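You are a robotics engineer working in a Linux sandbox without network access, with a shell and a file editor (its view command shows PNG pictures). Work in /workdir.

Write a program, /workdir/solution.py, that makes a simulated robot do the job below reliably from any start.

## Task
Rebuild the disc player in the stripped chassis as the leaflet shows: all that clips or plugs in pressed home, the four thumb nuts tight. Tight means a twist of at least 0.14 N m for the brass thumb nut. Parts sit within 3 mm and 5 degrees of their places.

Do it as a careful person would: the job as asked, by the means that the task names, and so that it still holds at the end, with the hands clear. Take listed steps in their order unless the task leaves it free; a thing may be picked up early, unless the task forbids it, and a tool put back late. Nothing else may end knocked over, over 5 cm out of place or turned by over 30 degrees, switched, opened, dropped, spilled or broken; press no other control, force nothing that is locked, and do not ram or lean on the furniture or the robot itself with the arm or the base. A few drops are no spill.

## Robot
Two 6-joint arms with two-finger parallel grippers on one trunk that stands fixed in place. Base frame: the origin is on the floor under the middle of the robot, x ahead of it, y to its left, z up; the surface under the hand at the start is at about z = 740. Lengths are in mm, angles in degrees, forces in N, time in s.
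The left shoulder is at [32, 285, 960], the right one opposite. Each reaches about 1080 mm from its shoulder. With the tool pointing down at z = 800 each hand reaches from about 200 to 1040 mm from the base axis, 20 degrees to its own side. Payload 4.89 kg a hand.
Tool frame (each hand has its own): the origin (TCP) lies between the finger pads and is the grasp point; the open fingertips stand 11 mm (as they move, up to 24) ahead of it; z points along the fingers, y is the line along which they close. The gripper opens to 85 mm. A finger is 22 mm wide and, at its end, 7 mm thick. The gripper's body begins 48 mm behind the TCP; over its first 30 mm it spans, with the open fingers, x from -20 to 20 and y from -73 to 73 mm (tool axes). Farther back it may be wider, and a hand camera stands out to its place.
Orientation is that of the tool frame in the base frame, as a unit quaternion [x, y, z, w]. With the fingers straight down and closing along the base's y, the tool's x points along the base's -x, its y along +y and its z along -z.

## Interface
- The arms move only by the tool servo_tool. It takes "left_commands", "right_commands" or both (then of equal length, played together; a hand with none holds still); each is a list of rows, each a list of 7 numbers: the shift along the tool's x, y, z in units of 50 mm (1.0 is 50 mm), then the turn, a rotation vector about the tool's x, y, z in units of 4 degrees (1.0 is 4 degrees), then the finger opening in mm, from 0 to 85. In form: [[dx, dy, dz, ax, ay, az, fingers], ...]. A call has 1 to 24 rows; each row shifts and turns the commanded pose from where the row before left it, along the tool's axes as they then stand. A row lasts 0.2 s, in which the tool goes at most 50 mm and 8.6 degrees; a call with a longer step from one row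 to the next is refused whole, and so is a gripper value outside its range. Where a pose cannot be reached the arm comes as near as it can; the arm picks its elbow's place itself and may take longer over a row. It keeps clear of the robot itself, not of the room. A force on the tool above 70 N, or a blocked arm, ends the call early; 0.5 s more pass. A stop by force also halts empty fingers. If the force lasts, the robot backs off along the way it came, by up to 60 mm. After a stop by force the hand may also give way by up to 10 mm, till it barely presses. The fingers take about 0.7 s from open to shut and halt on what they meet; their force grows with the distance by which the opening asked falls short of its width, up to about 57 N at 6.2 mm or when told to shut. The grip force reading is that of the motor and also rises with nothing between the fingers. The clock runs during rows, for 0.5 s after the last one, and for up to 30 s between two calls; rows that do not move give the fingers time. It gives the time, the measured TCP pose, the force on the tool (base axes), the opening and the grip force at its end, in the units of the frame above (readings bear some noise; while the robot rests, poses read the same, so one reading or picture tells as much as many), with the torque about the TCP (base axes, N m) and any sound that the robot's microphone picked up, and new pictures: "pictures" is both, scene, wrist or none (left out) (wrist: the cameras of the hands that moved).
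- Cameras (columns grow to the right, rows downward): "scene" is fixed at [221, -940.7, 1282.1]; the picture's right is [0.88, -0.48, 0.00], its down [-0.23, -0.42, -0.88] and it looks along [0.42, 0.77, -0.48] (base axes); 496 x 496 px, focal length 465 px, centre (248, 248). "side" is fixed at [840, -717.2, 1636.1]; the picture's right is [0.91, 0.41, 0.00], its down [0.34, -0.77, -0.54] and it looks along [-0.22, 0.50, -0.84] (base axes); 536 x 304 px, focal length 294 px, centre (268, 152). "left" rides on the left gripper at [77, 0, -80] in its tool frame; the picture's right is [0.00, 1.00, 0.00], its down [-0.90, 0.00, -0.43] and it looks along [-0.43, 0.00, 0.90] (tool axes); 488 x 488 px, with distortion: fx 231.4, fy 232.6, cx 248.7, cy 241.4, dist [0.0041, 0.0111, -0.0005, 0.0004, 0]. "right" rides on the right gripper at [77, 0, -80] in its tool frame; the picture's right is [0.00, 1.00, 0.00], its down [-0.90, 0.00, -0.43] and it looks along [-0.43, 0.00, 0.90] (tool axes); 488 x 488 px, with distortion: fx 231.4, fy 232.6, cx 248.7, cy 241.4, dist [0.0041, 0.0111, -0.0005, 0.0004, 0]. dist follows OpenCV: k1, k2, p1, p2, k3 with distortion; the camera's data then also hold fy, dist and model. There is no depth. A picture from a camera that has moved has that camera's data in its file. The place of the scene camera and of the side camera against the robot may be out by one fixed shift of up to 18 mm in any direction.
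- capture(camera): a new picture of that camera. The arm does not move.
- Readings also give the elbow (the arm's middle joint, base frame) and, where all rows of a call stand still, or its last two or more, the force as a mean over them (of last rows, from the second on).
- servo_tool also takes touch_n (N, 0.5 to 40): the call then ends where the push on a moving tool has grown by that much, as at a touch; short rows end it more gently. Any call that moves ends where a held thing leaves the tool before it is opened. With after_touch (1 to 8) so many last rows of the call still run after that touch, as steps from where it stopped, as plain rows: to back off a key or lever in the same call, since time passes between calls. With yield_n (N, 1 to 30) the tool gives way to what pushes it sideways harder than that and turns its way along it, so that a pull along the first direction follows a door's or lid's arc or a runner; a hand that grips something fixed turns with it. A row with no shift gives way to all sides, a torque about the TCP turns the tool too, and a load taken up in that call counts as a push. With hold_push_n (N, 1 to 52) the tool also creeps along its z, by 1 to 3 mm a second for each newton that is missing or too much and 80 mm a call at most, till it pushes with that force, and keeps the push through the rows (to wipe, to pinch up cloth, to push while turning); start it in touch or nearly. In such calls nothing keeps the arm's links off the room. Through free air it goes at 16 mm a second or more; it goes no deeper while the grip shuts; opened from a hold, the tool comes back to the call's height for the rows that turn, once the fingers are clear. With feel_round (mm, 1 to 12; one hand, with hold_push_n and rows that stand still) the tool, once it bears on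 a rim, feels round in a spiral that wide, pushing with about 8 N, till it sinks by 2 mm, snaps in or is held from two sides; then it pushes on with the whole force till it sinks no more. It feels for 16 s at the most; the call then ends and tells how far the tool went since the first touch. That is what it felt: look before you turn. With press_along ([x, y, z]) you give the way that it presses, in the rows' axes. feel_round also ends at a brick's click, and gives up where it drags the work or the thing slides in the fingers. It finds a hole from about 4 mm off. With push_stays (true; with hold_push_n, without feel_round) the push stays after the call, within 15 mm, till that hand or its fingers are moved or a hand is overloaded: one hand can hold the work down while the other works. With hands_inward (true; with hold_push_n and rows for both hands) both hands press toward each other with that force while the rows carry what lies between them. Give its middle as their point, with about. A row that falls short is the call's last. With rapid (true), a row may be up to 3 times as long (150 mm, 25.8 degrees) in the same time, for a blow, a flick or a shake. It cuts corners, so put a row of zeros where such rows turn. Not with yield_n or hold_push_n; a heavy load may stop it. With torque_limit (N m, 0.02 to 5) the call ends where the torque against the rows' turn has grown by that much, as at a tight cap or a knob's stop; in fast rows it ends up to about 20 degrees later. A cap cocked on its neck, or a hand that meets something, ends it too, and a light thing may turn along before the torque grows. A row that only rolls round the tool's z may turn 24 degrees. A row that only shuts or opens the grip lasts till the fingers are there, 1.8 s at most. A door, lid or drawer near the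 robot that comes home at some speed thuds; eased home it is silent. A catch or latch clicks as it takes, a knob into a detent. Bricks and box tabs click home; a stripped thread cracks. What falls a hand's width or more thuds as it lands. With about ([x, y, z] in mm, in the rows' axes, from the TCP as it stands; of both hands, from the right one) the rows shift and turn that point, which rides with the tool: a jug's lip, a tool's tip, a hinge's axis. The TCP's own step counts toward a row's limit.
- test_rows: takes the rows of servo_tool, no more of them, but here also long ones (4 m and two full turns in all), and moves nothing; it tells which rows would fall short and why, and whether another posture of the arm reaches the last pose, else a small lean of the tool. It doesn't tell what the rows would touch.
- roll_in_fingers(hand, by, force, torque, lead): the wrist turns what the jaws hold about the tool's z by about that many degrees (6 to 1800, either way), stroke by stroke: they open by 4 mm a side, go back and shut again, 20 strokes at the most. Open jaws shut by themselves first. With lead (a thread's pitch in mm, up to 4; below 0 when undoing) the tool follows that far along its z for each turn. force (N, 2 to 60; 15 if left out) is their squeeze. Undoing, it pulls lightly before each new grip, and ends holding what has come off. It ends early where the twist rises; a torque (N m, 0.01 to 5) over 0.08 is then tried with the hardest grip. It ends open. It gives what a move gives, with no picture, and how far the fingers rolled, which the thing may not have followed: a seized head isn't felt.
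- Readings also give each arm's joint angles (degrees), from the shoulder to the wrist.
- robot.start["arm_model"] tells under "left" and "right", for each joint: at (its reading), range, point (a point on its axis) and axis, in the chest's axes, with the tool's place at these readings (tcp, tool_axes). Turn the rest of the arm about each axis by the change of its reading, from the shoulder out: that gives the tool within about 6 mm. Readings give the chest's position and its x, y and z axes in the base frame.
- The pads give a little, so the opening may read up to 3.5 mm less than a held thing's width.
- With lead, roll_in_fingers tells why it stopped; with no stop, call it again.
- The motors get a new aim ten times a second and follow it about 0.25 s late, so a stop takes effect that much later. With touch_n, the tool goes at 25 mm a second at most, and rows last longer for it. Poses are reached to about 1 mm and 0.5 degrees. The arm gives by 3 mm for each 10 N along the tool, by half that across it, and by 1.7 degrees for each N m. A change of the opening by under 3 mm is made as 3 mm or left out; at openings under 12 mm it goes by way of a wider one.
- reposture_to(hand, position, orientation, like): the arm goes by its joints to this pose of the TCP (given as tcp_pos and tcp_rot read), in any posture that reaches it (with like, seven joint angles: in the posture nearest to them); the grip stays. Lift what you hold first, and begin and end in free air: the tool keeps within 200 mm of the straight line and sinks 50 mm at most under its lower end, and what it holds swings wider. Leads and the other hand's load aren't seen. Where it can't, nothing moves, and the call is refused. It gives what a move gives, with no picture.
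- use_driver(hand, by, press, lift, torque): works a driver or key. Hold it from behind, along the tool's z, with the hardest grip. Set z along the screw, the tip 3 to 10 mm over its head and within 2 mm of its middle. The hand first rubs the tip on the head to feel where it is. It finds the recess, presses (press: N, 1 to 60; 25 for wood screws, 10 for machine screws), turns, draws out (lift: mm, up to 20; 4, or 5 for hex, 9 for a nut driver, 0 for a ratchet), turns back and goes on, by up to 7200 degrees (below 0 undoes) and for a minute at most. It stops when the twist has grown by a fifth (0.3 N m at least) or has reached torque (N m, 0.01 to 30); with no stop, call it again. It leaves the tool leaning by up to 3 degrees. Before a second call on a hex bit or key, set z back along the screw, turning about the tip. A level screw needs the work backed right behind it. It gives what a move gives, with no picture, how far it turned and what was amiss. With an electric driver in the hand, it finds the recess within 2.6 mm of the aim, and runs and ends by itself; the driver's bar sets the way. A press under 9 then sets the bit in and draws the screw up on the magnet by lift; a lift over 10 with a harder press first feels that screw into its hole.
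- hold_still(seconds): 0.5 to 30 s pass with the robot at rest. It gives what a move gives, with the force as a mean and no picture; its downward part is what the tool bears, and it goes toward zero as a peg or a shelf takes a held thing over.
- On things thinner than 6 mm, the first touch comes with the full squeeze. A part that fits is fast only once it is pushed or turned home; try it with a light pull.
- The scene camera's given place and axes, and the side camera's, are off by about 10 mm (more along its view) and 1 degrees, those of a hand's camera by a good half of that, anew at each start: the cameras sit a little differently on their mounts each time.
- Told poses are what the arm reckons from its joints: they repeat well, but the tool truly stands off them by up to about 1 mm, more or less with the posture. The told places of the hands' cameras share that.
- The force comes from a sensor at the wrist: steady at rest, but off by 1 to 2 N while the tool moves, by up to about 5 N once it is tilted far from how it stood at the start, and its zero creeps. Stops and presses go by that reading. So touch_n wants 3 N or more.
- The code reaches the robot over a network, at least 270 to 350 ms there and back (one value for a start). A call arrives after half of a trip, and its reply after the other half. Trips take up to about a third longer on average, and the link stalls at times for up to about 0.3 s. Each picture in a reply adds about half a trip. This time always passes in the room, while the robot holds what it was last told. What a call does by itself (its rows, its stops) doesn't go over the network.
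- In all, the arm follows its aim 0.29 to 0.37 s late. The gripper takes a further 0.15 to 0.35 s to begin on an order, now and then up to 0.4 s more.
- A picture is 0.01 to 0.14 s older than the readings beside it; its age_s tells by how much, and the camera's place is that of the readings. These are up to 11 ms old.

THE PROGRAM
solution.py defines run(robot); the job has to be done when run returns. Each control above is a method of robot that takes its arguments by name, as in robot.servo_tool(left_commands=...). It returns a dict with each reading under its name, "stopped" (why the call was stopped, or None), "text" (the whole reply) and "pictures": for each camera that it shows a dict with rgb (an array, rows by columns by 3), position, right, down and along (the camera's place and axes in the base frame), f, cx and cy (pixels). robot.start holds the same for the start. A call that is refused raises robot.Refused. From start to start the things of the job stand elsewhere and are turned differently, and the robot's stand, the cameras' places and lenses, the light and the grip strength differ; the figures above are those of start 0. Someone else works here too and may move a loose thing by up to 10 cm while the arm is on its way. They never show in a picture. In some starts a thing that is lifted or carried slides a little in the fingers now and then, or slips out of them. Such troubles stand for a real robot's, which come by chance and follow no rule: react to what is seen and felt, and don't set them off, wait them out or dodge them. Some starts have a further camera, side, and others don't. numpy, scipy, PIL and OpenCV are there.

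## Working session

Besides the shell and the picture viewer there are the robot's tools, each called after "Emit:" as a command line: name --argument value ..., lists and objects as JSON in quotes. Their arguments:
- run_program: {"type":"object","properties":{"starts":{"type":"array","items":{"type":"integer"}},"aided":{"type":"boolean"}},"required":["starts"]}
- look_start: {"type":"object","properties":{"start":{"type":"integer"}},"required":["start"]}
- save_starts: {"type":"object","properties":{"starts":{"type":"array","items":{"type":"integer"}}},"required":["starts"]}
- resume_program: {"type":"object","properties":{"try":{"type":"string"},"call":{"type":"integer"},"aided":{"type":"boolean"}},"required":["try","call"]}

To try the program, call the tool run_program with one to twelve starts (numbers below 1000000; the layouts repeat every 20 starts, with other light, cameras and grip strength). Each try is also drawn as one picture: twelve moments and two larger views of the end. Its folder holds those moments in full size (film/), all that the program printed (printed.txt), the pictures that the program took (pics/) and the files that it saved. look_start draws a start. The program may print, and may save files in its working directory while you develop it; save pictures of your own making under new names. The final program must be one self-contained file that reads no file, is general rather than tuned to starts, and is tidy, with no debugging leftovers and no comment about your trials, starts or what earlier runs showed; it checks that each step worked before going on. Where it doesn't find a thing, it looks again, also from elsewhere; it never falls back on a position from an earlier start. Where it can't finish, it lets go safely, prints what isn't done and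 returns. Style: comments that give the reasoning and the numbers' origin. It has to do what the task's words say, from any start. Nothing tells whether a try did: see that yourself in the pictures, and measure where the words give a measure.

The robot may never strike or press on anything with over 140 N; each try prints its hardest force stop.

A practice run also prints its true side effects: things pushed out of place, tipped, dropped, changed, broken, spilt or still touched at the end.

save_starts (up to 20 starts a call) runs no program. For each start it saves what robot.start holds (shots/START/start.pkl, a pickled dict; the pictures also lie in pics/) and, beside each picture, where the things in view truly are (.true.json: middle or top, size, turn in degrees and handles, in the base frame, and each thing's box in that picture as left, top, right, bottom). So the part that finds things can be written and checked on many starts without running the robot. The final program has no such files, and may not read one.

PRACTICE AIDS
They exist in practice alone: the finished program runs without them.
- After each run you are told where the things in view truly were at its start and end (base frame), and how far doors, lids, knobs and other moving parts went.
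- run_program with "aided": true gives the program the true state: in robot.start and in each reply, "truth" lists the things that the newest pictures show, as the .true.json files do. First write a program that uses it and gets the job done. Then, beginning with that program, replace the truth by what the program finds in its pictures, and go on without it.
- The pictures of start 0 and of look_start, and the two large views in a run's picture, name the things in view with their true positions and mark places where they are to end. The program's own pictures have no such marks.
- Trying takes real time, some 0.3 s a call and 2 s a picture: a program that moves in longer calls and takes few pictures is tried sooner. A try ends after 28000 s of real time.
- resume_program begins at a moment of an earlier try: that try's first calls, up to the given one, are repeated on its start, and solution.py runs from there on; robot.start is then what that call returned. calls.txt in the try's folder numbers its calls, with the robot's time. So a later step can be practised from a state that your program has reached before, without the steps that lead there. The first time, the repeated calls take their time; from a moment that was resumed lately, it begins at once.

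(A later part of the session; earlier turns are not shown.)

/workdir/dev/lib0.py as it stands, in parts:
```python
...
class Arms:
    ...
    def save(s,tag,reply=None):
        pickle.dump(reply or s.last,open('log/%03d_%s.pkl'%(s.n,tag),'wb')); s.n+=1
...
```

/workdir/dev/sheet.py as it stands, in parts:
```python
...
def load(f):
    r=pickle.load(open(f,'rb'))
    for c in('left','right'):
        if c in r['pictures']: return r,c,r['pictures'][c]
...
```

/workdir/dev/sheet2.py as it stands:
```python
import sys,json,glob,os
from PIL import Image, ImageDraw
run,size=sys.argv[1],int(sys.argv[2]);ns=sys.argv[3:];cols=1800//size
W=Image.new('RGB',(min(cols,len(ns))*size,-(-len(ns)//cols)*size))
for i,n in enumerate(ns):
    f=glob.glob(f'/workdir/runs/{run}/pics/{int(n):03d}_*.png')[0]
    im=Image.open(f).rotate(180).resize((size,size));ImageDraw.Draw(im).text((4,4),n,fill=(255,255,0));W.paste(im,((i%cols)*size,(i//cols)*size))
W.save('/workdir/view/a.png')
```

View /workdir/view/end071.png

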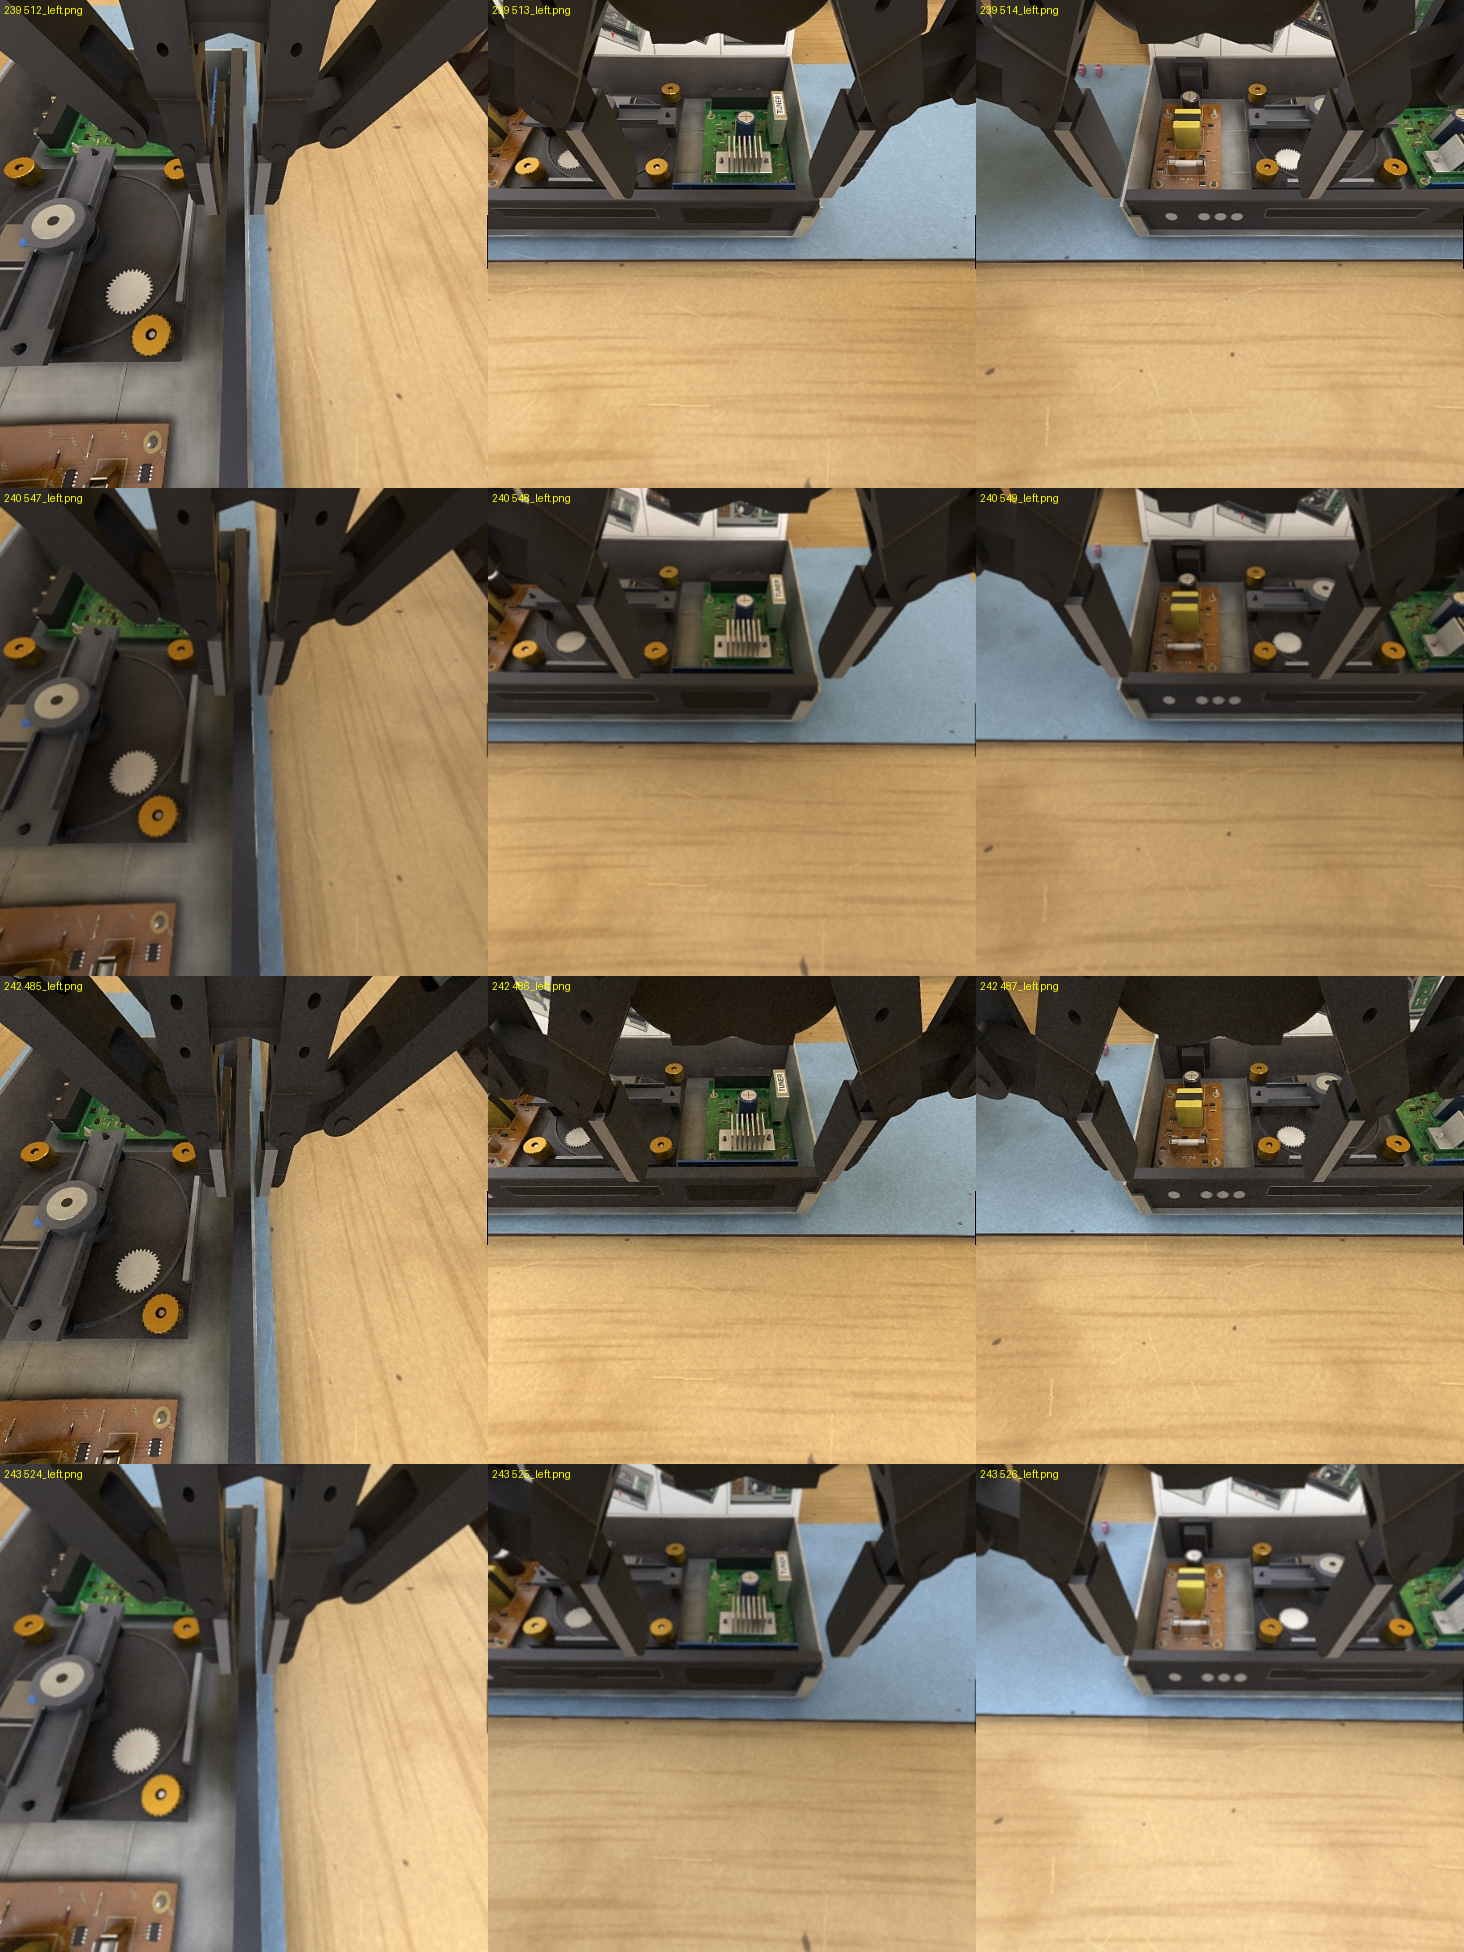

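```bash
cd /workdir && grep -nEi "open\(|pickle|np\.load|imread|imwrite|\.save\(|truth|debug|trial|earlier run|start [0-9]" solution.py; python3 -m py_compile solution.py && echo compiled; cmp solution.py runs/071_start250/solution.py && echo "same as run"; python3 - <<'E'
import glob, json, numpy as np
from PIL import Image, ImageDraw
ch={230:(726,-75),231:(676,75),234:(625,75),235:(576,25),237:(577,25),238:(627,-25),241:(577,-75),250:(725,-76)}
S=150
W=Image.new('RGB',(len(ch)*S,4*S))
for c,(n,(x,y)) in enumerate(ch.items()):
    cams=[(f,json.load(open(f))) for f in sorted(glob.glob(f'runs/071_start{n}/pics/*_left.json')+glob.glob(f'runs/071_start{n}/pics/*_right.json'))]
    for r,(dx,dy) in enumerate([(64,64),(64,-48),(-48,64),(-48,-48)]):
        p=np.array([x+dx,y+dy,769.]);best=(-1,None,None)
        for f,k in cams:
            d=p-np.array(k['position']);z=d@k['along']
            if not 60<z<300: continue
            F=k.get('f',k.get('fx'))
            u=k['cx']+F*(d@k['right'])/z;v=k['cy']+F*(d@k['down'])/z;h=F*25/z
            if not(h<u<488-h and h<v<488-h): continue
            im=Image.open(f[:-4]+'png').convert('RGB').crop((int(u-h),int(v-h),int(u+h),int(v+h))).resize((S,S),Image.BICUBIC)
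            a=np.asarray(im,float)[55:95,55:95]
            if ((a[...,2]>1.5*a[...,0])&(a[...,2]>60)).mean()>0.4: best=(1,im,f)
        if best[1] is not None:
            im=best[1].rotate(180);ImageDraw.Draw(im).text((2,2),f'{n} '+best[2].split('/')[-1][:3],fill=(255,255,0));W.paste(im,(c*S,r*S))
W.save('view/dampers071.png')
E
```

```text
1957:    def room_to_open(self, arm, tool, width, things, slacks=(6, 4, 2.5, 1.5)):
2005:            return self.room_to_open(arm, tool, grip.width, lasting, (2,))[0]
2011:            tight, opening = self.room_to_open(arm, start @ grip.tool, grip.width, things)
2184:            _, plan.opening = self.room_to_open(plan.arm, plan.tool, plan.grip.width, things)
compiled
same as run
```

View /workdir/view/dampers071.png

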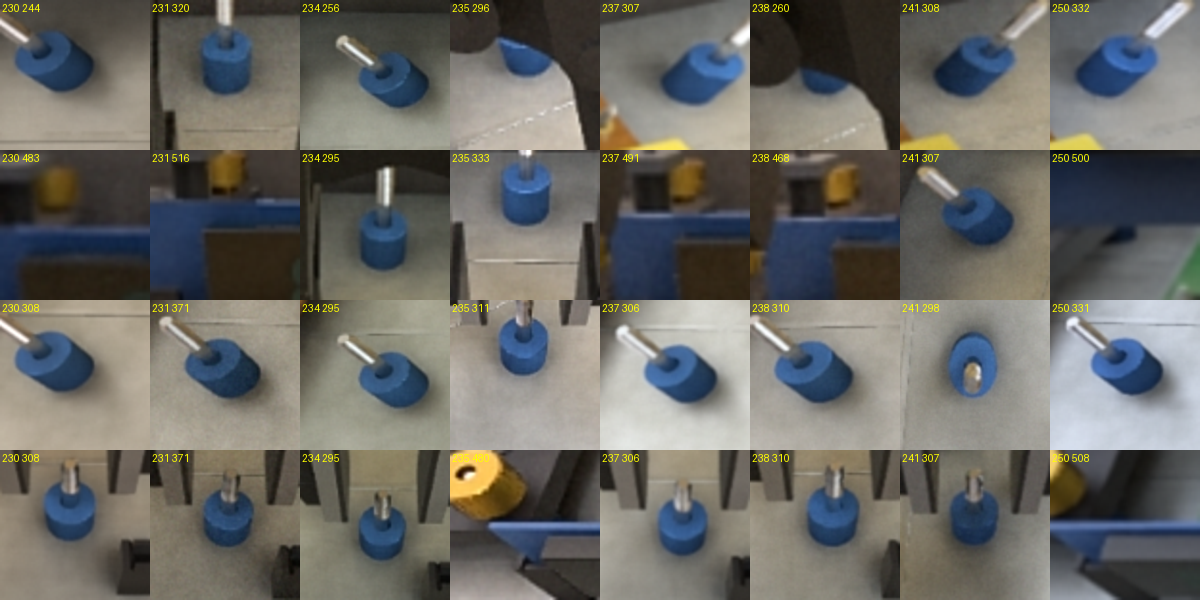

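```bash
cd /workdir && python3 - <<'E'
import glob, json, numpy as np
from PIL import Image, ImageDraw
ch={230:(726,-75),231:(676,75),235:(576,25),237:(577,25),238:(627,-25),250:(725,-76)}
S=180
W=Image.new('RGB',(len(ch)*S,2*S))
for c,(n,(x,y)) in enumerate(ch.items()):
    cams=[(f,json.load(open(f))) for f in sorted(glob.glob(f'runs/071_start{n}/pics/*_left.json')+glob.glob(f'runs/071_start{n}/pics/*_right.json')) if int(f.split('/')[-1][:3])<400]
    for r,(dx,dy) in enumerate([(64,-48),(-48,-48)]):
        p=np.array([x+dx,y+dy,769.]);best=None
        for f,k in cams:
            d=p-np.array(k['position']);z=d@k['along']
            if not 60<z<300: continue
            F=k.get('f',k.get('fx'))
            u=k['cx']+F*(d@k['right'])/z;v=k['cy']+F*(d@k['down'])/z;h=F*25/z
            if not(h<u<488-h and h<v<488-h): continue
            im=Image.open(f[:-4]+'png').convert('RGB').crop((int(u-h),int(v-h),int(u+h),int(v+h))).resize((S,S),Image.BICUBIC)
            a=np.asarray(im,float)[66:114,66:114]
            if ((a[...,2]>1.5*a[...,0])&(a[...,2]>60)).mean()>0.4: best=(im,f)
        if best:
            im=best[0].rotate(180);ImageDraw.Draw(im).text((2,2),f'{n} '+best[1].split('/')[-1][:3],fill=(255,255,0));W.paste(im,(c*S,r*S))
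W.save('view/dampers071b.png')
E
```

```text
(no output)
```

View /workdir/view/dampers071b.png

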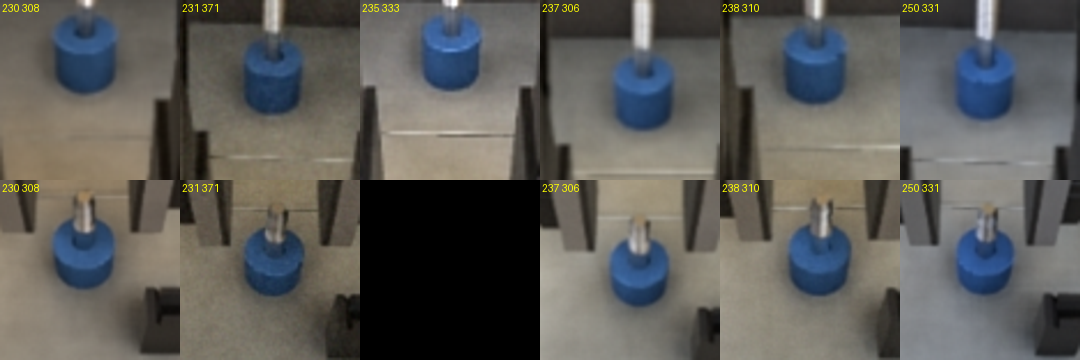

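```bash
cd /workdir && N=$(ls runs/071_start235/pics/*.png | sed 's/.*\///; s/_.*//' | awk '$1>=318 && $1<=335' | tail -8 | tr '\n' ' '); echo $N; python3 dev/sheet2.py 071_start235 450 $N
```

```text
320 333 334 335
```

View /workdir/view/a.png

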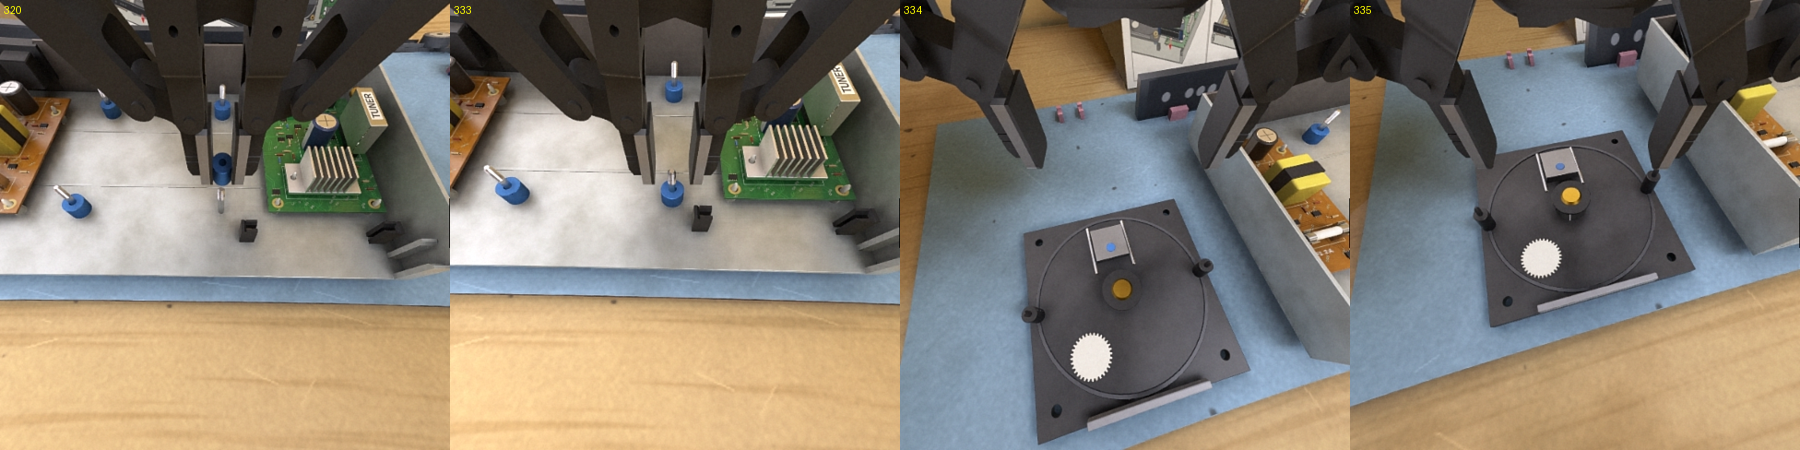

